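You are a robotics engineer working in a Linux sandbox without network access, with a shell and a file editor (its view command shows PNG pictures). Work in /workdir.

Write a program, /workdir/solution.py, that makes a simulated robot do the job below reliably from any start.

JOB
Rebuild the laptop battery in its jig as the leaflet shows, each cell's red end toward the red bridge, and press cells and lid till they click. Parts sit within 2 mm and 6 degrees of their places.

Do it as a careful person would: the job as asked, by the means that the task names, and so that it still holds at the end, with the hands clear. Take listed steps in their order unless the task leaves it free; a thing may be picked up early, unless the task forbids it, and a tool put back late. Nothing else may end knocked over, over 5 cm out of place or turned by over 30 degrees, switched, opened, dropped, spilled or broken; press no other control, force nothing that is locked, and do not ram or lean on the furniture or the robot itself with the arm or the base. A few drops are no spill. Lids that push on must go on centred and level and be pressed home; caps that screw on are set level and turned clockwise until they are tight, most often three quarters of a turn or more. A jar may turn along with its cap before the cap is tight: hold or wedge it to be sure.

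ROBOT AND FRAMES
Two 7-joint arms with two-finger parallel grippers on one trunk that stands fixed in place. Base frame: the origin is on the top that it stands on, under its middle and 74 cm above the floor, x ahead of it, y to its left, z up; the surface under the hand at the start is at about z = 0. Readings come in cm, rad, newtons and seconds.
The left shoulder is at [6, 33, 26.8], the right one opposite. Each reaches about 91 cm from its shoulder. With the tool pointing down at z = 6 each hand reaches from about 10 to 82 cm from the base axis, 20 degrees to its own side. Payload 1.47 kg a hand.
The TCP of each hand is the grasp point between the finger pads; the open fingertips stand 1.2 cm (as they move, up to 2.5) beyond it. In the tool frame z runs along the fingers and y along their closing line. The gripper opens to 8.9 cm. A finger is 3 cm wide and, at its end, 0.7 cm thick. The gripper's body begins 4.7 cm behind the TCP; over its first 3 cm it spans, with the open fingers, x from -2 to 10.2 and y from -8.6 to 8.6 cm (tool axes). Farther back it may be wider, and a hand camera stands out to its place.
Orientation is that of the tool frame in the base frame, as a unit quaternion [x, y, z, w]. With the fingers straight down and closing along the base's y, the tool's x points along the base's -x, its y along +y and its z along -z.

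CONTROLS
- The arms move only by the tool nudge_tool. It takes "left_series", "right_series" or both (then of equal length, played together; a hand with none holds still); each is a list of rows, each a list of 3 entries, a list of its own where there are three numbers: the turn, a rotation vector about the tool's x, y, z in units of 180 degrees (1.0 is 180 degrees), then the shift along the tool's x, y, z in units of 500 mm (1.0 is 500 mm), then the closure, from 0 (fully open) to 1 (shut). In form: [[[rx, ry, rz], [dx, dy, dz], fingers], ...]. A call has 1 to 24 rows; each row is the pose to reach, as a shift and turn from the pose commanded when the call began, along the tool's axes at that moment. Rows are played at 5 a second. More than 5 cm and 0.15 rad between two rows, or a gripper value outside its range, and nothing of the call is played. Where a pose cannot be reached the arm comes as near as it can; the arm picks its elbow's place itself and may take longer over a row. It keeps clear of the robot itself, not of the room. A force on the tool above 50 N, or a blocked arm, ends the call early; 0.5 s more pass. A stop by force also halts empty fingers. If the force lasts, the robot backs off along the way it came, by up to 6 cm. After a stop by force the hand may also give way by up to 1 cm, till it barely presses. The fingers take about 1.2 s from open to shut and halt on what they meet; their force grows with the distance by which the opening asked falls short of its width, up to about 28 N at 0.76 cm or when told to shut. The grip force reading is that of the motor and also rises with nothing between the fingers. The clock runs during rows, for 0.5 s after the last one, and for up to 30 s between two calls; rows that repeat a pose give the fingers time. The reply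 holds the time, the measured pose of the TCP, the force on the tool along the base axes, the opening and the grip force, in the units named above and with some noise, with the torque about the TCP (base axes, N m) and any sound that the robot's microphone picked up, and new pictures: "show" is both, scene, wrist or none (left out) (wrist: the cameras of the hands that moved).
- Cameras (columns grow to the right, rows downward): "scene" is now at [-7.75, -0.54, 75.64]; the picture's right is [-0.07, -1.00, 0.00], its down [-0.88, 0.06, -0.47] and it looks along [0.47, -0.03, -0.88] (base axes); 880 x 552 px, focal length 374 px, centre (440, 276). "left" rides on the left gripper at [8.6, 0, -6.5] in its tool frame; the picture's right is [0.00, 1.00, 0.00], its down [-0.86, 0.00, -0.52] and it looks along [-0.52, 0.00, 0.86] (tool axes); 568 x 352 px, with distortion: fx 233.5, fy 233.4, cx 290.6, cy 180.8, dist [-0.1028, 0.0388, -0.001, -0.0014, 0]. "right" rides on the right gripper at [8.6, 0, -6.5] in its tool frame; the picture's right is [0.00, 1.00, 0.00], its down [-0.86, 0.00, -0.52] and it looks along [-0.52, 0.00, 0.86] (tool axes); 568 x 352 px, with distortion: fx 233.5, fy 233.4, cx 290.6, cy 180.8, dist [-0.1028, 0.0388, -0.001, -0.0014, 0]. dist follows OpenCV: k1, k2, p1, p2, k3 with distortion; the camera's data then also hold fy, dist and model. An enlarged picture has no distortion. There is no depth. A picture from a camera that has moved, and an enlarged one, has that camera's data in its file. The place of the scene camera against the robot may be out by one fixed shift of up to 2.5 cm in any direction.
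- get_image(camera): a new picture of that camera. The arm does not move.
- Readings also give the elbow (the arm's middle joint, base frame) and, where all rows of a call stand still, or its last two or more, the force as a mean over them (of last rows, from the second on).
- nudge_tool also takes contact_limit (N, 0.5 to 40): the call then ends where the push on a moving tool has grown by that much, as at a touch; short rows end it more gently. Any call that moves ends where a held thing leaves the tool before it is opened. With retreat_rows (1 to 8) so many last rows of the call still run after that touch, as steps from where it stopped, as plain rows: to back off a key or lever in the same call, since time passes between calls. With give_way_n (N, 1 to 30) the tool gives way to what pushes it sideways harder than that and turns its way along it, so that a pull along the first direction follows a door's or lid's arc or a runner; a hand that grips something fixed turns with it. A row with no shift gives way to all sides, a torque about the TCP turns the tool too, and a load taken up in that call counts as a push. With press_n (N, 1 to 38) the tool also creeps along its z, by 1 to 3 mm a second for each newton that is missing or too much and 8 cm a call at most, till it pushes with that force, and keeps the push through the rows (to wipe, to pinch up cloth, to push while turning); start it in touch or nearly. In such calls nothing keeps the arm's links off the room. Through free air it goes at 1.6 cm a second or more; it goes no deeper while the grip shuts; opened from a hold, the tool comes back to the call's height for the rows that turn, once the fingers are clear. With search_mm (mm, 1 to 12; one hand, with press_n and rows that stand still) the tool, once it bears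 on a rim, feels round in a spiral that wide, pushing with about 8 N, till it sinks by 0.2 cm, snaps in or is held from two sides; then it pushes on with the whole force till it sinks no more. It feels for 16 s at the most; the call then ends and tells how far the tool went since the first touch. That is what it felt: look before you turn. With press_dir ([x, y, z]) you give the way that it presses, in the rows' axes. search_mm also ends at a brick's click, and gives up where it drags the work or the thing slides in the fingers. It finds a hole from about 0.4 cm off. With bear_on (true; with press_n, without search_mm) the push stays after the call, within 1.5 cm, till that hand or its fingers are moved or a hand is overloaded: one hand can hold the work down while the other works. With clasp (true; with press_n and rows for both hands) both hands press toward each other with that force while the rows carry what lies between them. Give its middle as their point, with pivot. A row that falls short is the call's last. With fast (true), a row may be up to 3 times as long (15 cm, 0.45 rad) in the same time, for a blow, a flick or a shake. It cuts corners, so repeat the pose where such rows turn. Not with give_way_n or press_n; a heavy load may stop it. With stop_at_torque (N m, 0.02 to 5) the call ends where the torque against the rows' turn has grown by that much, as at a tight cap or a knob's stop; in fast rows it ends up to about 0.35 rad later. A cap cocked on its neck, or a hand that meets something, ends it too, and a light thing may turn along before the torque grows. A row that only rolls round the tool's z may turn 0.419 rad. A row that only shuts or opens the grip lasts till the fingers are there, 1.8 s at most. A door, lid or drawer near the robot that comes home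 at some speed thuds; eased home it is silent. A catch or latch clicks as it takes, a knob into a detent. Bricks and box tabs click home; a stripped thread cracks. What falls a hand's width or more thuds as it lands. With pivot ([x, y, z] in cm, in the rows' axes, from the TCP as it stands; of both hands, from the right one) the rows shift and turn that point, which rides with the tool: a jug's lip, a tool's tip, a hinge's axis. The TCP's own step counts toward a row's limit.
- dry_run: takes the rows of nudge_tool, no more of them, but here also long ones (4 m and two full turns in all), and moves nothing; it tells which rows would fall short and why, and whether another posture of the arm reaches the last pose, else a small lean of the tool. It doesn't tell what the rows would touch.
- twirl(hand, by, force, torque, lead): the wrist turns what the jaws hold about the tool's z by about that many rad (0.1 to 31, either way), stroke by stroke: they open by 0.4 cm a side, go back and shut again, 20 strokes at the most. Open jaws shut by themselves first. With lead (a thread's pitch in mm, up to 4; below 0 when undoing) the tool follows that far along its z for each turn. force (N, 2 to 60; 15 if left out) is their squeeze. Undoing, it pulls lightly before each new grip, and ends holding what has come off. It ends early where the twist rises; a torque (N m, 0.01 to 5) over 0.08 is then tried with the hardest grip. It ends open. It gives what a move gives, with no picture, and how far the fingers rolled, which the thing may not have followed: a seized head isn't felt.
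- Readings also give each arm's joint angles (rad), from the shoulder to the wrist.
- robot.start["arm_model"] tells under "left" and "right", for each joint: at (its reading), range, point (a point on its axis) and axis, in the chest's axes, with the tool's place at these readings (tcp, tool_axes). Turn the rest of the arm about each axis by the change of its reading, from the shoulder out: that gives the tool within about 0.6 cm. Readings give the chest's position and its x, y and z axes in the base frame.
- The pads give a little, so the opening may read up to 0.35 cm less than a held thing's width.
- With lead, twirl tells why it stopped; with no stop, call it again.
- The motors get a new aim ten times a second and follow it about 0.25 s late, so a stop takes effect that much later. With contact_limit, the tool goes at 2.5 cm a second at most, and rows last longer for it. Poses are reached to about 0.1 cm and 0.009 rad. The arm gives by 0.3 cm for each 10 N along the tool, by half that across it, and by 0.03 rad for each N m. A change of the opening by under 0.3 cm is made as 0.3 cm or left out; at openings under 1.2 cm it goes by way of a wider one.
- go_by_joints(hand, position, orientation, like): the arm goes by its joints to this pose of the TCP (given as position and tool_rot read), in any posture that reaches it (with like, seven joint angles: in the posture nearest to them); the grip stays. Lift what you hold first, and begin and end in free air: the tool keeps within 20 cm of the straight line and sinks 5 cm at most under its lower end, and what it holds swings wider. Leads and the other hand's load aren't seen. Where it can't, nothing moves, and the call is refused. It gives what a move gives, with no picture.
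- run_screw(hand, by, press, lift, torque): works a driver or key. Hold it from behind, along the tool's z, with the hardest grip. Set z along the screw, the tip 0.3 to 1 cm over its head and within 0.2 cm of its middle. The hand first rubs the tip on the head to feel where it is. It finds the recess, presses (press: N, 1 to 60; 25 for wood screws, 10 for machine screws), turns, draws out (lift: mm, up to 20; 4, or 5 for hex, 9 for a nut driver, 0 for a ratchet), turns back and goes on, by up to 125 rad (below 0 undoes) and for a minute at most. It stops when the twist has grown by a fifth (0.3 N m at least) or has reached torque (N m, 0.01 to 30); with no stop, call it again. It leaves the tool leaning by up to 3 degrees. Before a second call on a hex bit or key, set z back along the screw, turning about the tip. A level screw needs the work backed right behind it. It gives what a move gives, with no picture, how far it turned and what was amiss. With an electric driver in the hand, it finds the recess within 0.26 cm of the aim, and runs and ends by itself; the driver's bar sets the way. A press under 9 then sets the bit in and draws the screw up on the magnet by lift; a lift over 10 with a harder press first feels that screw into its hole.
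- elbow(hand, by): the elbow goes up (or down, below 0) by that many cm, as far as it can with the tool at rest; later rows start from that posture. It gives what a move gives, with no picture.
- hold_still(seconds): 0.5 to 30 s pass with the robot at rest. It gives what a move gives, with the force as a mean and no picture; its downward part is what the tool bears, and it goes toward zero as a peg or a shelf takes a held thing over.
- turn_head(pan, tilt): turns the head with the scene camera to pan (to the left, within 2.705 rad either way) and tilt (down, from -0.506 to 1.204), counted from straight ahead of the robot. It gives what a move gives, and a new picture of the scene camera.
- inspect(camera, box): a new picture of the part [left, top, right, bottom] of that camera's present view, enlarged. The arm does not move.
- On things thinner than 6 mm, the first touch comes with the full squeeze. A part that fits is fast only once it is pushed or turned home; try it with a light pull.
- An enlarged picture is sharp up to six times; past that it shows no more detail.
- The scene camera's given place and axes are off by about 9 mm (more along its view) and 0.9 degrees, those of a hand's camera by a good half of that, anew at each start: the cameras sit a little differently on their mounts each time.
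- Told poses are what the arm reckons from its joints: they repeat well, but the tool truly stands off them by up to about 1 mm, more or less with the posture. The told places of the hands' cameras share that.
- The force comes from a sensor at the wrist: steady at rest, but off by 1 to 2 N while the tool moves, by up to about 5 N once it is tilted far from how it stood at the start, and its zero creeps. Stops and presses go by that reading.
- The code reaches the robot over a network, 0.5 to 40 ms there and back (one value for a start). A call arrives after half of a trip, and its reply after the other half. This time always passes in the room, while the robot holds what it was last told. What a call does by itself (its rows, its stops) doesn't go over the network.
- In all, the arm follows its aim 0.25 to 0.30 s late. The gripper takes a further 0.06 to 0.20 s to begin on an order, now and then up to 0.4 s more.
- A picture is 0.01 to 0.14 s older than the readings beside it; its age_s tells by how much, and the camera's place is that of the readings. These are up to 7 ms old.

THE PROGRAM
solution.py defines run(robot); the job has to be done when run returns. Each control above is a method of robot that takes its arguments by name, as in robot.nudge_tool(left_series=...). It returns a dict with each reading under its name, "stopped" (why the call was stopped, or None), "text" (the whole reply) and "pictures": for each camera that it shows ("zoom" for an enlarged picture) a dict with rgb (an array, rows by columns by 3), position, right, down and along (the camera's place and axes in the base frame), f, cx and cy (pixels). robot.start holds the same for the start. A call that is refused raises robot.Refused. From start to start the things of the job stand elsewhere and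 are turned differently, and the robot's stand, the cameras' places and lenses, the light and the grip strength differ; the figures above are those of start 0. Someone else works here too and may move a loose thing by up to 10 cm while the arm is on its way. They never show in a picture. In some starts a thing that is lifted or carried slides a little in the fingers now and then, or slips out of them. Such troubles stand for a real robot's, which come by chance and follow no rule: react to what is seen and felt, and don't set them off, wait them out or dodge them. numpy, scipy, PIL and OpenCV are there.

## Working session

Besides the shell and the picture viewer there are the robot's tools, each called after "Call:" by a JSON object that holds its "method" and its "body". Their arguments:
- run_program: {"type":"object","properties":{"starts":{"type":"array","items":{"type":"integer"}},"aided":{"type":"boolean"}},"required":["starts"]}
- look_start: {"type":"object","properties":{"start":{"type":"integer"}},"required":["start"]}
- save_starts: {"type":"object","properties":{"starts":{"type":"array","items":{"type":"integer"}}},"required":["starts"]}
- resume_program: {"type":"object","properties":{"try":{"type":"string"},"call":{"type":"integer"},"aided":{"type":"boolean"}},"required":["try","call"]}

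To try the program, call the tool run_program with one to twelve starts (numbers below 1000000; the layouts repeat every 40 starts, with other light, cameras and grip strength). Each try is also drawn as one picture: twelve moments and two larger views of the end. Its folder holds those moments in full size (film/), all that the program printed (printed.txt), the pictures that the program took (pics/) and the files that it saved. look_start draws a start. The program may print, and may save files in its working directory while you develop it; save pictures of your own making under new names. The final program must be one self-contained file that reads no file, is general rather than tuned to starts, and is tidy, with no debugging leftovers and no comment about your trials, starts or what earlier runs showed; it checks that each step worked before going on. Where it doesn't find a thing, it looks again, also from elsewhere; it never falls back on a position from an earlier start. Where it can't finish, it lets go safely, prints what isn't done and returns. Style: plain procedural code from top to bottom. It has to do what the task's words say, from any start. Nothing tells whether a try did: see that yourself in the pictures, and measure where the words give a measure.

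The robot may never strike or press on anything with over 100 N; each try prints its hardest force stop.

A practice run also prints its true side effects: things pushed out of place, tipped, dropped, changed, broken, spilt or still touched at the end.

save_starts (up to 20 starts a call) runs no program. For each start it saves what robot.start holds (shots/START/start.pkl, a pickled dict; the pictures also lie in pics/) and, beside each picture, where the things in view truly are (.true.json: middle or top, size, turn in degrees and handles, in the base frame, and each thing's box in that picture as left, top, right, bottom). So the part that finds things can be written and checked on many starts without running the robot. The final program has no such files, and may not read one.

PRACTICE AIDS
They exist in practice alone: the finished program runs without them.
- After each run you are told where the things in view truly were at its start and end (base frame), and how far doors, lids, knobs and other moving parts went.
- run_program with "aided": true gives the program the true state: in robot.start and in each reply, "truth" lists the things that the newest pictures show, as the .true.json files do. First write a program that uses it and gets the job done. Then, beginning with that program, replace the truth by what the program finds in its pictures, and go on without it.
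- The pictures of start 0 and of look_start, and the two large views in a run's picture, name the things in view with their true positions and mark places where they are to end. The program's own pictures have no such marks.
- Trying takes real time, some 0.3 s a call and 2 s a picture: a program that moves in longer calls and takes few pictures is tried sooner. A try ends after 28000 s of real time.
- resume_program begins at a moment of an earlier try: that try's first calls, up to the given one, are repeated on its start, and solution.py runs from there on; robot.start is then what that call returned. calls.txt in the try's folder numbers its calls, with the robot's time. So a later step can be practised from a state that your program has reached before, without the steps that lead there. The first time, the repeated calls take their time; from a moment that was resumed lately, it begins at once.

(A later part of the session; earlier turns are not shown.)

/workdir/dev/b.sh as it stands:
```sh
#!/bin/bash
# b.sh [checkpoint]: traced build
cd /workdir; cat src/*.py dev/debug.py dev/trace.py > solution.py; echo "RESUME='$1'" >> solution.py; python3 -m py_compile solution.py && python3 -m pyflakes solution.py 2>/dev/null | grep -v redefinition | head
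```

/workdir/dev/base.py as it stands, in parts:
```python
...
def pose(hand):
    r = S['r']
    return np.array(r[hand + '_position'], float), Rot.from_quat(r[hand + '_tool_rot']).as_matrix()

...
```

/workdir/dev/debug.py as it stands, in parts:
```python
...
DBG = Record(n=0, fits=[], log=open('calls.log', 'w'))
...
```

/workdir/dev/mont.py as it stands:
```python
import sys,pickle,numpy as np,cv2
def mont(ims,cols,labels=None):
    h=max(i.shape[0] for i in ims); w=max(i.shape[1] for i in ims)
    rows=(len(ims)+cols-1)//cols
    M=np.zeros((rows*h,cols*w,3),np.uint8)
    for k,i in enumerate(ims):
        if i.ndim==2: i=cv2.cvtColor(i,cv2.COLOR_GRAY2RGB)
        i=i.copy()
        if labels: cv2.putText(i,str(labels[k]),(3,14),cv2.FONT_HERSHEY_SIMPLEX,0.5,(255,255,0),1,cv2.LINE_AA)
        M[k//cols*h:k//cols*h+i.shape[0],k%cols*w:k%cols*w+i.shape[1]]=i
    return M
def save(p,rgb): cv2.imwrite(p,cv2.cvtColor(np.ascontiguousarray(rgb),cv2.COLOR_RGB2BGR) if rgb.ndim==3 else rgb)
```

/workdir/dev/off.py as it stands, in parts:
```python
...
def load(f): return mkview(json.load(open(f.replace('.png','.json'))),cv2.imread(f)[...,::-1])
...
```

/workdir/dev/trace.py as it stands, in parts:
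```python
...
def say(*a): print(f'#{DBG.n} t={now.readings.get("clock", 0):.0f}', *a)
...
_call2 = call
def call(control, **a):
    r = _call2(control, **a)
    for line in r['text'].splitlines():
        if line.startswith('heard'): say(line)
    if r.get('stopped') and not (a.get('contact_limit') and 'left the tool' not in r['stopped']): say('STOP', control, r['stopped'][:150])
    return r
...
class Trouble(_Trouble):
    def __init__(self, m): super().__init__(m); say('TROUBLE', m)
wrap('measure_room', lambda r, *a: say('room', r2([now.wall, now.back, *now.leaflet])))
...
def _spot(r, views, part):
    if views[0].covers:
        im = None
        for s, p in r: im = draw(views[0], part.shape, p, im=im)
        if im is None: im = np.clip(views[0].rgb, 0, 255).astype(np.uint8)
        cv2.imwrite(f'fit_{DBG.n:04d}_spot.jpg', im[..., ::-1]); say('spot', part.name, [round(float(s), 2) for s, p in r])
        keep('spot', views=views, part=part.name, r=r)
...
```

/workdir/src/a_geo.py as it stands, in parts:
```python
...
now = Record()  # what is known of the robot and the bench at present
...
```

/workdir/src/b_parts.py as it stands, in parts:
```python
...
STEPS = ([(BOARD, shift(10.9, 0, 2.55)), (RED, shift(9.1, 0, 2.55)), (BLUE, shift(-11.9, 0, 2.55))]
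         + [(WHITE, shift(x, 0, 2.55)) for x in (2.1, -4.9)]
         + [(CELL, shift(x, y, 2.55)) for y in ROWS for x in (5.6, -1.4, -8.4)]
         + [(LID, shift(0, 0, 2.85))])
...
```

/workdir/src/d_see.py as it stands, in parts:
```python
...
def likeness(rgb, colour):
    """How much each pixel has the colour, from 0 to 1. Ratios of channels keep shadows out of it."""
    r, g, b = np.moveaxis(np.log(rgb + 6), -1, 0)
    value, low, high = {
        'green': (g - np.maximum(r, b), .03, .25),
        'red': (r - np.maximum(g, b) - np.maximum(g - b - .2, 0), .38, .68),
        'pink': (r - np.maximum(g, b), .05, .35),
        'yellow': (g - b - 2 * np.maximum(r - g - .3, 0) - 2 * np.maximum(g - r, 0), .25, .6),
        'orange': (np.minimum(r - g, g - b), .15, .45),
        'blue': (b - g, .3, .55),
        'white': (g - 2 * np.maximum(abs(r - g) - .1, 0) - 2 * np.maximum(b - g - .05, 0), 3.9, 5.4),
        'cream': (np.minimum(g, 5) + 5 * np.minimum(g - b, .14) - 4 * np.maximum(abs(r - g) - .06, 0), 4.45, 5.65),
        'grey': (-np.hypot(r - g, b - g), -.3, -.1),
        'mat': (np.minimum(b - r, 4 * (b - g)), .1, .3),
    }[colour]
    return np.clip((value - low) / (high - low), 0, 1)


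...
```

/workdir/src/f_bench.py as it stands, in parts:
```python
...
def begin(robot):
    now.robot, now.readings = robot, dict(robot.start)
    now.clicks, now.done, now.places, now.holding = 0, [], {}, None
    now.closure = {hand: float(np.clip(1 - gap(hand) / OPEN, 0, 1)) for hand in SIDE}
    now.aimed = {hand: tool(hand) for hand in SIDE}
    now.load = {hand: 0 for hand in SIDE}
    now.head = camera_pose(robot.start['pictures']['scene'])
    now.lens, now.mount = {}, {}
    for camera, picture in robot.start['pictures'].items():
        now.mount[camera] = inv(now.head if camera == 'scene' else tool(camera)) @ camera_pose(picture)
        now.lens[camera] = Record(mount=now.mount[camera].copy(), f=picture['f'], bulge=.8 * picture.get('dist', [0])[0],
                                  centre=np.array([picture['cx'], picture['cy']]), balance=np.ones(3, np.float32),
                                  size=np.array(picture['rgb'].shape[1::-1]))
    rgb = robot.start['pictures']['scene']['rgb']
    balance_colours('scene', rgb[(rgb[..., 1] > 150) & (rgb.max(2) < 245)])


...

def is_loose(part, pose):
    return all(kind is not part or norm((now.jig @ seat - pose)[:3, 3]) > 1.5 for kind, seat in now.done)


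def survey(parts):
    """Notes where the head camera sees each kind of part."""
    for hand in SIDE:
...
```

View /workdir/view/a.png

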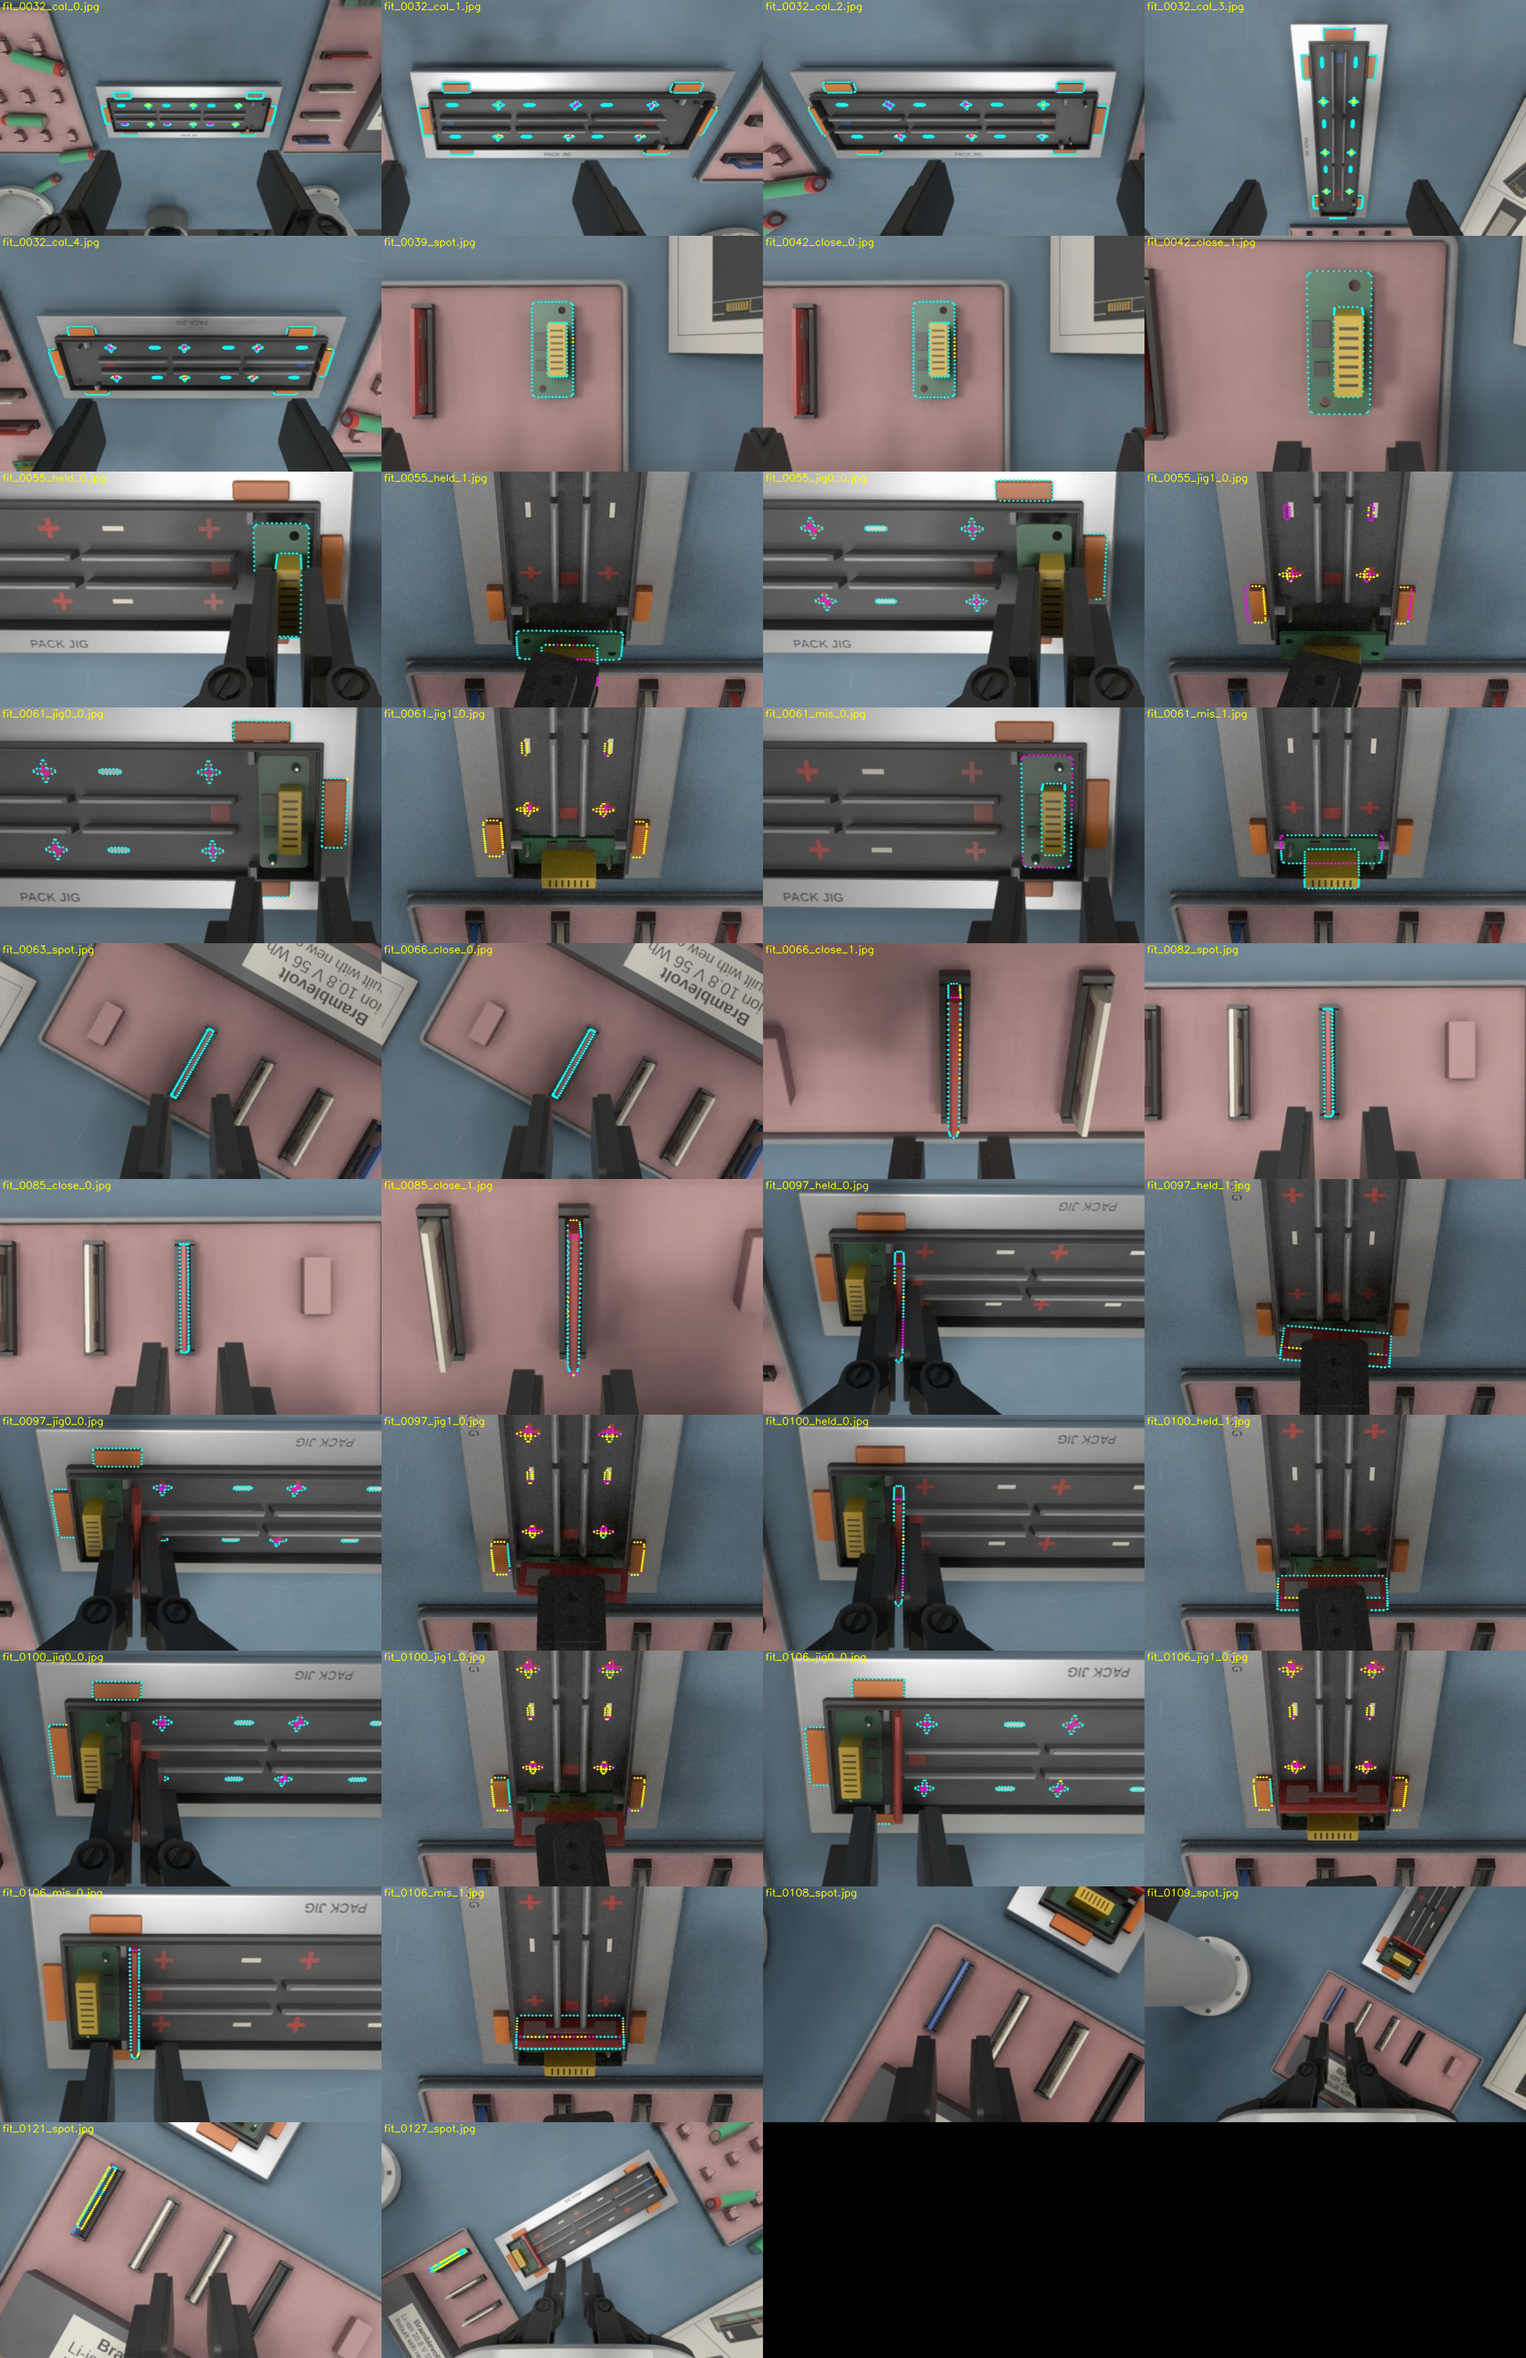

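```bash
cd /workdir && cat > dev/t11.py <<'EOF'
exec(open('/workdir/dev/off.py').read())
def kl(f):
    d=pickle.load(open(f,'rb'))
    for v in d['views']: v.rgb=v.rgb.astype(np.float32)
    return d
ims=[]
for n,c in (('0108','blue'),('0082','red'),('0108','cream')):
    v=kl(f'runs/013_start4/keep_{n}_spot.pkl')['views'][0]
    ims+=[v.rgb.astype(np.uint8),(likeness(v.rgb,c)*255).astype(np.uint8)]
    if c=='blue': print(v.rgb[160,272:300:2].T, v.rgb[20,20],v.rgb[100,350])
    if c=='red': print(v.rgb[200,272:300:1].T)
save('view/a.png',mont(ims,2))
EOF
python3 dev/t11.py
```

```text
[[ 46.  77. 100.  97.  58.  46.  28.  62.  64.  78.  88.  98. 110. 123.]
 [ 56.  94. 125. 119.  68.  47.  27.  60.  61.  64.  66.  72.  80.  91.]
 [ 86. 140. 175. 166. 104.  66.  31.  59.  59.  63.  65.  71.  80.  90.]] [54. 70. 80.] [69. 87. 98.]
[[191. 192. 192. 185. 156. 122. 108. 105.  88.  45.  16.  27.  55.  66.  66.  66.  67.  71.  79.  86.  91.  96. 101. 106. 111. 115. 120. 125.]
 [ 99.  99. 100.  96.  76.  50.  44.  52.  51.  25.  10.  25.  54.  65.  65.  64.  64.  64.  65.  67.  68.  71.  75.  79.  82.  86.  89.  93.]
 [ 95.  95.  96.  92.  71.  46.  42.  51.  50.  25.   9.  24.  53.  64.  64.  63.  62.  62.  64.  66.  66.  69.  74.  77.  80.  84.  87.  91.]]
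```

View /workdir/view/a.png

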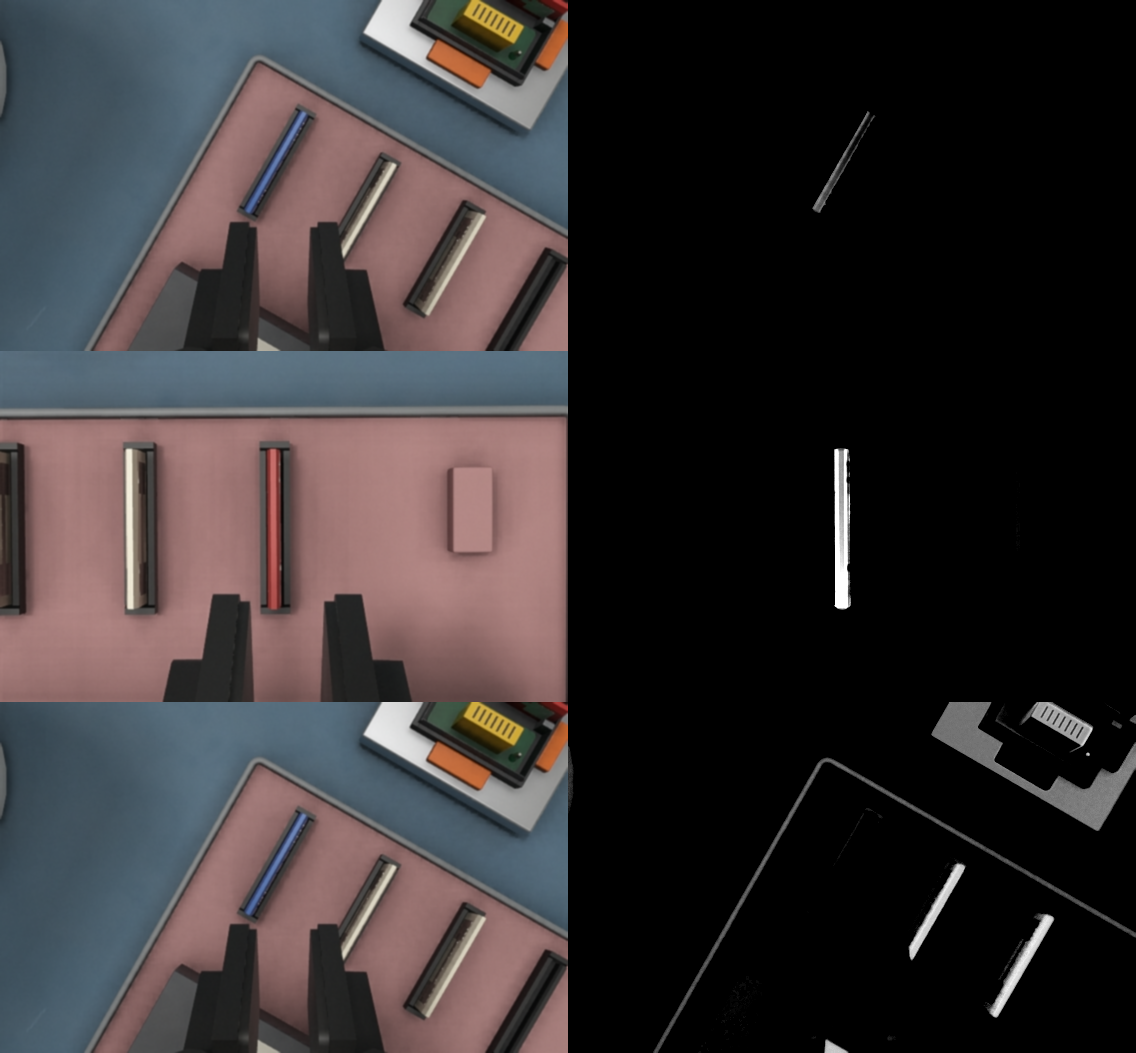

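```bash
cd /workdir && python3 - <<'EOF'
p='src/d_see.py'; s=open(p).read()
s=s.replace("'blue': (b - g, .3, .55)","'blue': (b - g, .17, .37)")
open(p,'w').write(s)
p='src/f_bench.py'; s=open(p).read()
s=s.replace('''def is_loose(part, pose):
    return all(kind is not part or norm((now.jig @ seat - pose)[:3, 3]) > 1.5 for kind, seat in now.done)
''','''def is_loose(part, pose):
    """Whether a pose is one in which a part can lie on the bench, other than in a seat that is done."""
    (x, y, z), (foot, right, left) = pose[:3, 3], now.leaflet
    on_bench = y < now.wall and x < (foot + 1 if right < y < left else now.back) and -1.5 < z < 6
    return on_bench and all(kind is not part or norm((now.jig @ seat - pose)[:3, 3]) > 1.5 for kind, seat in now.done)
''')
open(p,'w').write(s)
p='dev/debug.py'; s=open(p).read()
s=s.replace("now.robot, now.readings = robot, dict(robot.start)","now.robot, now.readings = robot, dict(robot.start); now.done = STEPS[:len(now.done)]")
open(p,'w').write(s)
p='dev/trace.py'; s=open(p).read()
s=s.replace("def call(control, **a):\n    r = _call2","def call(control, **a):\n    if DBG.n > LIMIT: raise SystemExit('call limit')\n    r = _call2")
s=s.replace("super().__init__(m); say('TROUBLE', m)","""super().__init__(m); say('TROUBLE', m); DBG.troubles += 1; DBG.troubles > MAXT and (_ for _ in ()).throw(SystemExit('too many troubles'))""")
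s="\nLIMIT, MAXT, DBG.troubles = 1300, 7, 0\n"+s
open(p,'w').write(s)
EOF
dev/b.sh /workdir/runs/013_start4/cp_2_106.pkl
```

```text
(no output)
```

Call:
{"method": "resume_program", "body": {"try": "013_start4", "call": 106}}

```text
start 4: the program ran to its end; ended at 843 s after 524 calls; force stops 0; side effects: none; picture: runs/014_start4/film.png
truly, at the start (base frame, cm): protection board middle [46.9, -26.0, 2.6], turned 0.0 degrees; blue contact bridge middle [25.6, -26.7, 1.6], turned 0.0 degrees; white contact bridge middle [30.4, -26.7, 1.6], turned 0.0 degrees; white contact bridge middle [35.2, -26.7, 1.6], turned 0.0 degrees; red contact bridge middle [40.0, -26.7, 1.6], turned 0.0 degrees; round cell middle [29.7, 21.6, 1.5], turned 87.0 degrees; round cell middle [22.4, 14.8, 1.9], turned -80.0 degrees; round cell middle [13.6, 24.3, 0.9], turned -57.0 degrees; round cell middle [47.7, 39.7, 0.9], turned -21.0 degrees; round cell middle [47.9, 18.9, 0.9], turned 95.0 degrees; round cell middle [39.0, 15.3, 1.7], turned -107.0 degrees; battery lid middle [36.4, -36.4, 1.5], turned 0.0 degrees; pack parts tray middle [36.4, -31.9, 0.8], turned -90.0 degrees; battery shell middle [30.8, -5.2, 2.0], turned -90.0 degrees; cell tray middle [33.8, 21.8, 1.0], turned -90.0 degrees; pack jig middle [30.8, -5.2, 1.0], turned -90.0 degrees
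truly, at the end (base frame, cm): protection board middle [30.8, -16.2, 2.6], turned -90.0 degrees; blue contact bridge middle [30.8, 6.6, 2.6], turned -89.0 degrees; white contact bridge middle [30.9, -7.4, 2.6], turned 90.0 degrees; white contact bridge middle [30.9, -0.3, 2.6], turned 90.0 degrees; red contact bridge middle [30.8, -14.4, 2.6], turned 90.0 degrees; round cell middle [29.1, -3.9, 2.6], turned -90.0 degrees; round cell middle [32.6, -10.9, 2.6], turned -90.0 degrees; round cell middle [32.6, -3.9, 2.6], turned -90.0 degrees; round cell middle [29.1, -10.9, 2.6], turned -90.0 degrees; round cell middle [32.6, 3.1, 2.6], turned -90.0 degrees; round cell middle [39.0, 15.3, 1.7], turned -107.0 degrees; battery lid middle [36.4, -36.4, 1.5], turned 0.0 degrees; battery shell middle [30.9, -5.3, 2.0], turned -90.0 degrees; pack jig middle [30.8, -5.2, 1.0], turned -90.0 degrees; cell tray middle [33.8, 21.8, 1.0], turned -90.0 degrees; battery leaflet middle [62.8, -5.2, 13.3], turned -90.0 degrees
TEP 10 cell
#607 t=816 survey {'board': [], 'red bridge': [], 'blue bridge': [], 'white bridge': [(31, -27), (36, -27), (30, 21), (22, 15), (28, 20), (23, 16), (32, -17), (66, 53), (-1, -35)], 'cell': [(28, -4), (32, -4), (41, 16)], 'lid': [(37, -37), (35, -37), (39, -66)]}
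#609 t=819 spot cell [0.91, 0.88, 0.85]
#610 t=819 spot cell [0.91, 0.84, 0.83, 0.63]
#612 t=820 spot cell [0.89, 0.88, 0.76, 0.68]
#612 t=820 found cell right [32.52 -2.62  4.47 90.29 -7.47  0.11]
#612 t=820 hold cost 2.6 width 1.8 lean 17 bite 2.7 held [ -0.     0.     2.11   0.     0.   180.  ]
#616 t=826 close [-0.35 -0.01 -1.27 -0.    5.1  -0.3 ] [0.67, 0.48]
#616 t=826 hold cost 2.6 width 1.8 lean 2 bite 2.7 held [  0.    0.    1.9   0.    0.  180. ]
#619 t=828 close [-0.01 -0.07 -0.12  0.   -8.19  1.19] [0.51, 0.4, 0.42]
#619 t=828 hold cost 3.1 width 1.8 lean 11 bite 2.7 held [  0.    0.    1.9   0.    0.  180. ]
#622 t=830 close [ 0.49 -0.01  0.67  0.01 -3.45 -1.3 ] [0.66, 0.61, 0.55]
#622 t=830 hold cost 2.8 width 1.8 lean 1 bite 1.7 held [ -0.    -0.     2.28   0.    15.   180.  ]
#625 t=833 close [-0.01 -0.   -0.04 -0.    0.7  -0.15] [0.67, 0.52, 0.59]
#630 t=843 TROUBLE the fingers missed the cell
Traceback (most recent call last):
  File "solution.py", line 1159, in run
    restore(robot, RESUME); work()
                            ~~~~^^
  File "solution.py", line 1037, in work
    fit_part(part, seat)
    ~~~~~~~~^^^^^^^^^^^^
  File "solution.py", line 1090, in g
    r = f(*a, **k)
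  File "solution.py", line 1007, in fit_part
    pick_up(part)
    ~~~~~~~^^^^^^
  File "solution.py", line 831, in pick_up
    held = grasp(hand, part, pose, hold)
  File "solution.py", line 1090, in g
    r = f(*a, **k)
  File "solution.py", line 817, in grasp
    raise Trouble(f'the fingers missed the {part.name}')
          ~~~~~~~^^^^^^^^^^^^^^^^^^^^^^^^^^^^^^^^^^^^^^^
  File "solution.py", line 1114, in __init__
    def __init__(self, m): super().__init__(m); say('TROUBLE', m); DBG.troubles += 1; DBG.troubles > MAXT and (_ for _ in ()).throw(SystemExit('too many troubles'))
                                                                                                              ~~~~~~~~~~~~~~~~~~~~~^^^^^^^^^^^^^^^^^^^^^^^^^^^^^^^^^
  File "solution.py", line 1114, in <genexpr>
    def __init__(self, m): super().__init__(m); say('TROUBLE', m); DBG.troubles += 1; DBG.troubles > MAXT and (_ for _ in ()).throw(SystemExit('too many troubles'))
SystemExit: too many troubles
#630 t=843 END
```

```bash
cd /workdir; ls runs; grep -v checkpoint runs/014_start4/printed.txt | cut -c1-200 | head -230
```

```text
003_start3
004_start3
005_start3
006_start3
007_start32
008_start4
009_start4
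010_start4
011_start4
012_start4
013_start4
014_start4
#106 t=137 STEP 2 blue bridge
#108 t=139 spot blue bridge [1.0]
#108 t=139 found blue bridge right [ 25.63 -26.77   1.33   0.37  -3.26  -0.76]
#108 t=139 hold cost 5.8 width 0.4 lean 3 bite 2.7 held [ -0.     0.     2.31  90.     0.   180.  ]
#112 t=145 close [-0.06 -0.02 -0.08 -1.8   3.34 -0.03] [0.95, 0.96]
#117 t=154 TROUBLE the fingers missed the blue bridge
the fingers missed the blue bridge; trying again
#117 t=154 STEP 2 blue bridge
#126 t=164 survey {'board': [], 'red bridge': [], 'blue bridge': [(26, -26)], 'white bridge': [(31, -27), (35, -27), (29, 21), (31, 21), (21, 15), (23, 16), (32, -17), (67, 51)], 'cell': [(23, 15), (1
#128 t=168 spot blue bridge [1.0]
#128 t=168 found blue bridge right [ 25.62 -26.61   1.63   0.25  -1.91   6.32]
#128 t=168 hold cost 5.7 width 0.4 lean 7 bite 2.7 held [ -0.     0.     2.31  90.     0.   180.  ]
#131 go_by_joints REFUSED it found no way there; nothing moved
#131 t=171 TROUBLE the right arm refused a move: it found no way there; nothing moved
the right arm refused a move: it found no way there; nothing moved; trying again
#131 t=171 STEP 2 blue bridge
#136 t=173 survey {'board': [], 'red bridge': [], 'blue bridge': [(26, -27)], 'white bridge': [(20, 52), (31, -27), (35, -27), (28, 21), (31, 20), (32, -17), (22, 15), (67, 51), (23, 16), (0, -35)], '
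#138 t=177 spot blue bridge [0.98]
#138 t=177 found blue bridge right [ 25.64 -26.69   1.63   0.38  -0.53   3.7 ]
#138 t=177 hold cost 5.6 width 0.4 lean 11 bite 1.6 held [  -0.    -0.     2.7   90.     0.  -165. ]
#140 go_by_joints REFUSED it found no way there; nothing moved
#140 t=178 TROUBLE the right arm refused a move: it found no way there; nothing moved
the right arm refused a move: it found no way there; nothing moved; trying again
#140 t=178 STEP 2 blue bridge
#145 t=180 survey {'board': [], 'red bridge': [], 'blue bridge': [(26, -27)], 'white bridge': [(32, -28), (20, 52), (37, -28), (31, -27), (36, -27), (30, 21), (22, 15), (28, 20), (23, 16), (32, -17), 
#147 t=183 spot blue bridge [1.0]
#147 t=183 found blue bridge right [ 25.6  -26.69   1.42   0.24   0.82   2.43]
#147 t=183 hold cost 5.2 width 0.4 lean 13 bite 1.6 held [  -0.    -0.     2.7   90.     0.  -165. ]
#151 t=188 close [ 0.02  0.01  0.24  0.9  -0.13  0.26] [1.0, 0.97]
#154 t=196 grasp [-0.02  0.04 -0.01 -0.06  0.08  0.14] gap 0.4
#163 t=208   jig [ 30.96  -5.09   0.02 -89.81   0.01  -0.02] [0.94, 0.89] [ 0.09 -0.19 -0.02  0.01 -0.07 -0.12]
#163 t=208   held moved [ 0.12 -0.04  0.01  0.08 -3.73  0.3 ] [0.84]
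#166 t=209   jig [ 30.98  -5.1    0.   -89.77   0.02  -0.01] [0.89, 0.88] [ 0.06 -0.2   0.02 -0.01 -0.07 -0.15]
#166 t=209   held moved [-0.   -0.   -0.03 -0.07 -0.09  0.18] [0.91]
#168 t=214   let go at [-11.89  -0.01   2.61   0.12  -0.09  -0.23] [-0.9, 0.0, 0.2]
#172 t=216   jig [ 30.99  -5.08   0.03 -89.87   0.03   0.07] [0.9, 0.83] [ 0.08 -0.22 -0.01 -0.06 -0.1  -0.1 ]
#172 t=216   misfit [ 0.04 -0.02  0.  ] 1.27 0.91
#172 t=216 STEP 3 white bridge
#175 t=220 spot white bridge [1.0, 1.0]
#175 t=220 found white bridge right [ 30.55 -26.7    2.26   0.55   5.44   1.26]
#175 t=220 hold cost 2.4 width 0.4 lean 6 bite 2.7 held [  0.    -0.     2.31 -90.     0.   180.  ]
#178 t=222 close [ 0.01 -0.03 -0.14 -1.91 -1.79 -0.03] [1.0, 0.88]
#181 t=230 grasp [ 0.02  0.01  0.   -0.26 -0.32 -0.04] gap 0.4
#189 t=239   jig [ 30.93  -5.15  -0.03 -89.88   0.11  -0.1 ] [0.81, 0.75] [ 0.08 -0.15  0.06  0.1  -0.05 -0.13]
#189 t=239   held moved [-0.02 -0.04  0.51  0.92 -1.08  0.08] [0.62]
#191 t=243   let go at [  2.06   0.01   2.54 179.87   0.02   0.03] [0.0, -0.1, 0.1]
#195 t=246   jig [ 30.88  -5.14  -0.04 -89.92   0.14  -0.09] [0.86, 0.75] [ 0.13 -0.11  0.04  0.06 -0.12 -0.1 ]
#195 t=246   misfit [-0.02  0.04  0.02] 2.08 0.78
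#195 t=246 STEP 4 white bridge
#198 t=250 spot white bridge [0.55]
#201 t=258 spot white bridge [0.48]
#202 t=258 spot white bridge [0.45]
#204 go_by_joints REFUSED it found no way there; nothing moved
#204 t=260 TROUBLE the left arm refused a move: it found no way there; nothing moved
#207 t=264 spot white bridge [1.0]
#207 t=264 found white bridge right [ 35.38 -26.69   2.32   0.19   1.88  -0.89]
#207 t=264 hold cost 1.9 width 0.4 lean 2 bite 2.7 held [  0.    -0.     2.31 -90.     0.   180.  ]
#210 t=266 close [-0.01  0.02 -0.17  2.49 -1.18  0.19] [0.92, 0.86]
#213 t=274 grasp [-0.02  0.04  0.01 -0.26 -0.02  0.2 ] gap 0.4
#221 t=283   jig [ 30.93  -5.1    0.01 -89.87   0.12  -0.02] [0.8, 0.8] [ 0.12 -0.13  0.01 -0.01 -0.13 -0.11]
#221 t=283   held moved [ 0.07 -0.06  0.47 -0.45  1.25  0.43] [0.59]
#223 t=287   let go at [ -4.95   0.06   2.54 179.99   0.09   0.07] [-0.6, 0.1, 3.1]
#227 t=290   jig [ 30.94  -5.09  -0.   -89.87   0.16   0.04] [0.88, 0.77] [ 0.12 -0.14  0.04 -0.06 -0.19 -0.13]
#227 t=290   misfit [0.02 0.03 0.01] 0.65 0.78
#227 t=290 STEP 5 cell
#232 t=300 spot cell [0.95, 0.94, 0.77]
#232 t=300 found cell left [ 22.38  14.76   1.92 -80.35  -4.35   0.18]
#232 t=300 hold cost 2.9 width 1.8 lean 15 bite 2.7 held [  0.     0.     2.21   0.     0.   180.  ]
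#235 t=304 close [-0.04  0.   -0.14 -0.    4.62 -0.12] [0.88, 0.75]
#238 t=312 grasp [ 0.03  0.02  0.02 -0.09 -0.08  0.09] gap 1.79
#247 t=326   jig [ 30.79  -5.28   0.01 -89.96   0.11   0.06] [0.86, 0.91] [-0.1   0.04 -0.03 -0.03 -0.02  0.09]
#247 t=326   held moved [ 0.09  0.01 -0.08  0.02  0.21 -0.22] [0.68]
#249 t=331   let go at [ 5.65  1.86  2.96  0.19 -0.07  0.02] [0.8, -0.1, 1.0]
#253 t=333   jig [ 30.78  -5.27  -0.   -89.92   0.11   0.08] [0.89, 0.97] [-0.05  0.07 -0.   -0.06 -0.07  0.09]
#253 t=333   misfit [-0.01  0.02 -0.01] 1.61 0.6
#253 t=333   press
#257 t=341 heard: snap
#261 t=342   jig [ 30.83  -5.29  -0.04 -89.92  -0.06   0.02] [0.82, 0.97] [-0.08  0.01  0.03  0.02  0.09  0.08]
#261 t=342   misfit [0.06 0.02 0.03] 1.41 0.58
#261 t=342 STEP 6 cell
#266 t=349 spot cell [0.94]
#266 t=349 found cell right [ 13.68  24.4    1.13 -56.83  -6.5    0.04]
#266 t=349 hold cost 4.1 width 1.8 lean 8 bite 1.7 held [ -0.    -0.     2.28   0.    15.   180.  ]
#270 t=357 close [-0.06  0.02 -0.31  0.    7.06  0.26] [0.88, 0.87]
#270 t=357 hold cost 3.8 width 1.8 lean 16 bite 1.7 held [ -0.    -0.     2.28   0.    15.   180.  ]
#273 t=359 close [0.   0.   0.01 0.   0.13 0.03] [0.88, 0.87, 0.86]
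#276 t=366 grasp [-0.04  0.07 -0.   -0.03  0.26 -0.04] gap 1.79
#285 t=380   jig [ 30.94  -5.21  -0.04 -89.72   0.03   0.  ] [0.89, 0.81] [ 0.02 -0.21  0.02 -0.06 -0.04 -0.47]
#285 t=380   held moved [ 0.14  0.01 -0.07  0.02  0.16  0.12] [0.7]
#287 t=385   let go at [-1.42  1.8   3.3  -0.1   0.01 -0.16] [0.1, 0.4, 0.7]
#291 t=387   jig [ 30.98  -5.22   0.06 -89.91   0.23   0.04] [0.87, 0.74] [ 0.03 -0.23 -0.09 -0.05 -0.26 -0.13]
#291 t=387   misfit [ 0.    0.01 -0.02] 1.0 0.63
#291 t=387   press
#294 t=393 heard: snap
#303 t=403   jig [ 30.98  -5.11   0.03 -89.61  -0.02  -0.01] [0.82, 0.69] [ 0.1  -0.24 -0.05  0.03  0.12 -0.6 ]
#303 t=403   misfit [ 0.09 -0.04 -0.15] 1.75 0.67
#303 t=403 STEP 7 cell
#305 t=405 spot cell [0.99]
#305 t=405 found cell left [29.73 21.61  1.57 87.25 -1.53  0.01]
#305 t=405 hold cost 2.9 width 1.8 lean 15 bite 2.7 held [  0.    0.    2.3   0.    0.  180. ]
#308 t=408 close [ 0.01  0.01 -0.12 -0.    1.12  0.01] [0.99, 0.87]
#311 t=416 grasp [-0.03 -0.04 -0.03 -0.03 -0.02  0.09] gap 1.79
#312 t=417 STOP nudge_tool stopped in row 5 (left hand): the held thing left the tool; the commanded pose is now the measured one
#313 t=418 TROUBLE the cell slipped out
the cell slipped out; trying again
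#313 t=418 put down
#313 t=418   let go at [-26.64  -0.24   9.27 176.87  -0.43  14.84] [0.5, 0.1, -0.9]
#314 t=420 STEP 7 cell
#318 t=427 spot cell [0.89]
#320 t=429 spot cell [0.97]
#320 t=429 found cell left [47.96 18.94  1.05 95.04 -4.21  0.04]
#320 t=429 hold cost 4.3 width 1.8 lean 4 bite 2.7 held [  0.    0.    1.9   0.    0.  180. ]
#323 t=432 close [-0.04  0.03 -0.24  0.    4.23 -0.03] [0.89, 0.77]
#326 t=440 grasp [-0.01  0.01 -0.04 -0.2   0.28  0.07] gap 1.76
#336 t=455   jig [ 30.88  -5.19  -0.01 -89.85  -0.05   0.  ] [0.81, 0.72] [-0.09  0.03 -0.03 -0.02 -0.01  0.36]
#336 t=455   held moved [-0.02 -0.01 -0.05  0.07  0.74 -0.33] [0.68]
#338 t=460   let go at [-8.37  1.75  3.2   0.18 -0.25  0.03] [0.1, 0.9, 0.4]
#342 t=462   jig [ 30.85  -5.19  -0.08 -89.89  -0.08  -0.07] [0.91, 0.9] [-0.1   0.05  0.03  0.05  0.07  0.29]
#342 t=462   misfit [-0.03  0.01 -0.05] 0.56 0.68
#342 t=462   press
#345 t=467 heard: snap
#354 t=477   jig [ 30.9   -5.27  -0.03 -89.65   0.06   0.04] [0.84, 0.94] [-0.06  0.04 -0.01  0.03  0.05 -0.05]
#354 t=477   misfit [ 0.04 -0.02 -0.04] 0.23 0.78
#354 t=477 STEP 8 cell
#357 t=480 spot cell []
#358 t=480 spot cell [0.99, 0.9]
#360 t=482 spot cell [1.0, 0.78]
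#360 t=482 found cell left [  39.03   15.27    1.68 -107.63   -3.57   -0.01]
#360 t=482 hold cost 3.0 width 1.8 lean 4 bite 2.7 held [  0.    0.    1.9   0.    0.  180. ]
#363 t=485 close [ 0.    0.02 -0.08  0.    0.06  0.03] [1.0, 0.84]
#367 t=492 grasp None gap 2.48
#367 t=492 hold cost 3.4 width 1.8 lean 4 bite 2.7 held [ -0.7  -0.    1.9   0.    0.  180. ]
#370 t=494 close [ 0.    0.01 -0.01  0.    0.03  0.08] [0.97, 0.84, 0.86]
#374 t=501 grasp None gap 2.48
#374 t=501 hold cost 3.6 width 1.8 lean 3 bite 2.7 held [ -1.4  -0.    1.9   0.    0.  180. ]
#377 t=503 close [ 0.    0.01 -0.    0.    0.05 -0.04] [0.98, 0.86, 0.86]
#381 t=510 grasp None gap 2.48
#381 t=510 hold cost 3.7 width 1.8 lean 3 bite 2.7 held [  0.7  -0.    1.9   0.    0.  180. ]
#384 t=512 close [-0.   -0.02 -0.    0.    0.17  0.02] [1.0, 0.86, 0.85]
#388 t=519 grasp None gap 2.48
#388 t=519 hold cost 4.2 width 1.8 lean 3 bite 2.6 held [  1.4  -0.    1.9   0.    0.  180. ]
#391 t=521 close [-0.    0.    0.01  0.   -0.06  0.  ] [1.0, 0.85, 0.84]
#395 t=528 grasp None gap 2.48
#395 t=528 hold cost 6.3 width 6.5 lean 3 bite 1.8 held [ -0.     0.     1.37  90.     0.   -45.  ]
#399 t=533 close [ 0.01  0.    0.05  0.   -0.14  0.  ] [0.99, 0.84, 0.85]
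#403 t=540 grasp None gap 7.57
#403 t=540 hold cost 6.2 width 6.5 lean 3 bite 1.8 held [  0.7   -0.     1.37  90.     0.   -60.  ]
#406 t=542 close [-0.   -0.03 -0.05 -0.    0.08 -0.07] [1.0, 0.85, 0.85]
#410 t=550 grasp None gap 7.57
#410 t=550 hold cost 6.6 width 6.5 lean 3 bite 1.3 held [  1.4    0.     1.37  90.     0.   -30.  ]
#413 t=552 close [-0.   -0.   -0.01 -0.    0.1   0.  ] [1.0, 0.85, 0.85]
#417 t=559 grasp None gap 7.57
#417 t=559 hold cost 6.9 width 6.5 lean 3 bite 1.8 held [ -0.7   -0.     1.37  90.     0.   -60.  ]
#420 t=561 close [ 0.01 -0.    0.01  0.    0.01 -0.04] [1.0, 0.85, 0.86]
#424 t=568 grasp None gap 7.57
#424 t=568 hold cost 7.5 width 6.5 lean 3 bite 1.3 held [ -1.4   -0.     1.37  90.     0.   -45.  ]
#427 t=570 close [ 0.   -0.    0.02 -0.    0.01 -0.01] [1.0, 0.86, 0.86]
#431 t=577 grasp None gap 7.57
#431 t=577 TROUBLE the fingers cannot get at the cell
the fingers cannot get at the cell; trying again
#431 t=577 STEP 8 cell
#435 t=582 spot cell [0.94]
#435 t=582 found cell left [ 47.78  39.72   1.18 -20.54  -6.96   0.03]
#435 t=582 hold cost 3.1 width 1.8 lean 7 bite 2.7 held [ -0.    0.    1.9 180.    0.  180. ]
#438 t=586 close [-0.06 -0.03 -0.34  0.    6.71 -0.21] [0.88, 0.84]
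#438 t=586 hold cost 3.3 width 1.8 lean 0 bite 2.7 held [ -0.    0.    1.9 180.    0.  180. ]
#441 t=588 close [-0.01 -0.01  0.03  0.    0.73 -0.03] [0.88, 0.83, 0.8]
#444 t=595 grasp [-0.02  0.04 -0.02  0.39 -0.15  0.2 ] gap 1.76
#452 t=605   jig [ 30.81  -5.32  -0.04 -90.23   0.02  -0.01] [0.84, 0.76] [-0.13  0.05 -0.01  0.2   0.05  0.19]
#452 t=605   held moved [-0.03 -0.01  0.11  0.03 -1.    0.1 ] [0.61]
#454 t=610   let go at [ 5.64 -1.71  3.1   0.01  0.04  0.12] [0.0, 0.5, 0.4]
#458 t=612   jig [ 30.87  -5.32  -0.07 -90.19   0.05  -0.01] [0.93, 0.96] [-0.12 -0.03  0.04  0.06  0.05  0.28]
#458 t=612   misfit [ 0.09  0.04 -0.03] 0.91 0.61
#458 t=612   press
#464 t=622 heard: snap
#468 t=623   jig [ 30.85  -5.31  -0.05 -90.25   0.01   0.01] [0.92, 0.96] [-0.12 -0.01  0.    0.05  0.09  0.32]
#468 t=623   misfit [-0.1   0.04 -0.09] 2.54 0.72
#468 t=623 STEP 9 cell
#477 t=635 survey {'board': [], 'red bridge': [], 'blue bridge': [], 'white bridge': [(31, -27), (36, -27), (30, 21), (22, 15), (28, 20), (23, 16), (32, -17), (66, 53), (-1, -35)], 'cell': [(31, 22), 
#479 t=638 spot cell [0.98, 0.88]
#479 t=638 found cell left [29.7  21.65  1.52 87.07 -4.47  0.04]
#479 t=638 hold cost 2.6 width 1.8 lean 16 bite 2.7 held [  0.     0.     2.21 180.     0.   180.  ]
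#482 t=642 close [ 0.   -0.01 -0.2  -0.    1.46 -0.54] [0.89, 0.78]
#486 t=650 grasp None gap 2.48
#486 t=650 hold cost 3.0 width 1.8 lean 15 bite 2.7 held [  0.7    0.     2.22 180.     0.   180.  ]
#489 t=652 close [-0.01 -0.01  0.02  0.    0.67  0.08] [0.9, 0.78, 0.78]
#492 t=659 grasp [-0.03 -0.06 -0.01  0.11  0.23 -0.09] gap 1.79
#502 t=674   jig [ 30.87  -5.3   -0.05 -89.49   0.18   0.02] [0.84, 0.96] [-0.17  0.   -0.01  0.14 -0.07 -0.56]
#502 t=674   held moved [ 0.03  0.07 -0.12  0.03  1.07 -0.44] [0.65]
#504 t=680   let go at [-1.38 -1.74  3.   -0.08  0.23 -0.02] [0.0, 0.6, 0.1]
#508 t=682   jig [ 30.78  -5.38   0.05 -90.27  -0.01  -0.01] [0.78, 0.99] [-0.26  0.08 -0.09  0.1   0.18  0.23]
#508 t=682   misfit [ 0.06  0.12 -0.06] 0.72 0.78
#508 t=682   press
#511 t=687 heard: snap
#520 t=697   jig [ 30.78  -5.29   0.03 -90.03   0.    -0.03] [0.88, 0.98] [-0.1   0.12 -0.01  0.05  0.05  0.11]
#520 t=697   misfit [ 0.06  0.08 -0.04] 0.94 0.76
#520 t=697 STEP 10 cell
#525 t=706 spot cell [0.91, 0.9, 0.79, 0.56]
#526 t=706 spot cell [0.77, 0.74, 0.65]
#530 t=715 spot cell [0.96]
#530 t=715 found cell left [  39.01   15.28    1.76 -107.28   -7.68   -0.05]
#530 t=715 hold cost 3.0 width 1.8 lean 8 bite 2.7 held [  0.    0.    1.9   0.    0.  180. ]
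#533 t=718 close [-0.03  0.04 -0.17  0.    4.65 -0.25] [0.88, 0.84]
#537 t=725 grasp None gap 2.48
#537 t=725 hold cost 3.3 width 1.8 lean 3 bite 2.7 held [ -0.7  -0.    1.9   0.    0.  180. ]
#540 t=727 close [ 0.01  0.02  0.01  0.   -0.1  -0.02] [0.86, 0.83, 0.86]
#544 t=734 grasp None gap 2.48
#544 t=734 hold cost 3.6 width 1.8 lean 3 bite 2.6 held [  1.4  -0.    1.9   0.    0.  180. ]
#547 t=736 close [-0.    0.01  0.    0.   -0.09  0.01] [0.85, 0.86, 0.83]
#551 t=743 grasp None gap 2.48
#551 t=743 hold cost 3.8 width 1.8 lean 3 bite 2.7 held [ -1.4  -0.    1.9   0.    0.  180. ]
#554 t=745 close [-0.   -0.01 -0.02  0.    0.01 -0.06] [0.88, 0.83, 0.86]
#558 t=752 grasp None gap 2.48
#558 t=752 hold cost 6.2 width 6.5 lean 3 bite 1.8 held [ -0.     0.     1.37  90.     0.   -45.  ]
#562 t=757 close [ 0.06 -0.01  0.07 -0.   -0.39  0.08] [0.86, 0.86, 0.85]
#566 t=764 grasp None gap 7.51
#566 t=764 hold cost 6.2 width 6.5 lean 4 bite 1.8 held [  0.7   -0.     1.37  90.     0.   -60.  ]
#569 t=766 close [ 0.01 -0.06 -0.08 -0.   -0.   -0.01] [0.89, 0.85, 0.85]
#573 t=773 grasp None gap 7.51
#573 t=773 hold cost 6.7 width 6.5 lean 4 bite 1.8 held [ -0.7   -0.     1.37  90.     0.   -60.  ]
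#576 t=775 close [-0.01  0.    0.01 -0.    0.05 -0.02] [0.89, 0.85, 0.86]
#580 t=783 grasp None gap 7.51
#580 t=783 hold cost 6.8 width 6.5 lean 4 bite 1.3 held [  1.4    0.     1.37  90.     0.   -30.  ]
#583 t=785 close [ 0.    0.    0.   -0.    0.    0.05] [0.89, 0.86, 0.85]
#587 t=792 grasp None gap 7.51
#587 t=792 hold cost 7.5 width 6.5 lean 4 bite 1.3 held [ -1.4   -0.     1.37  90.     0.   -45.  ]
#590 t=794 close [ 0.    0.    0.01 -0.   -0.05  0.03] [0.89, 0.85, 0.86]
#594 t=801 grasp None gap 7.51
#594 t=801 hold cost 7.8 width 1.8 lean 26 bite 1.0 held [ -0.    -0.     2.67   0.    30.   180.  ]
#597 t=805 close [-0.01  0.06  0.08 -0.    0.    0.11] [0.85, 0.86, 0.81]
```

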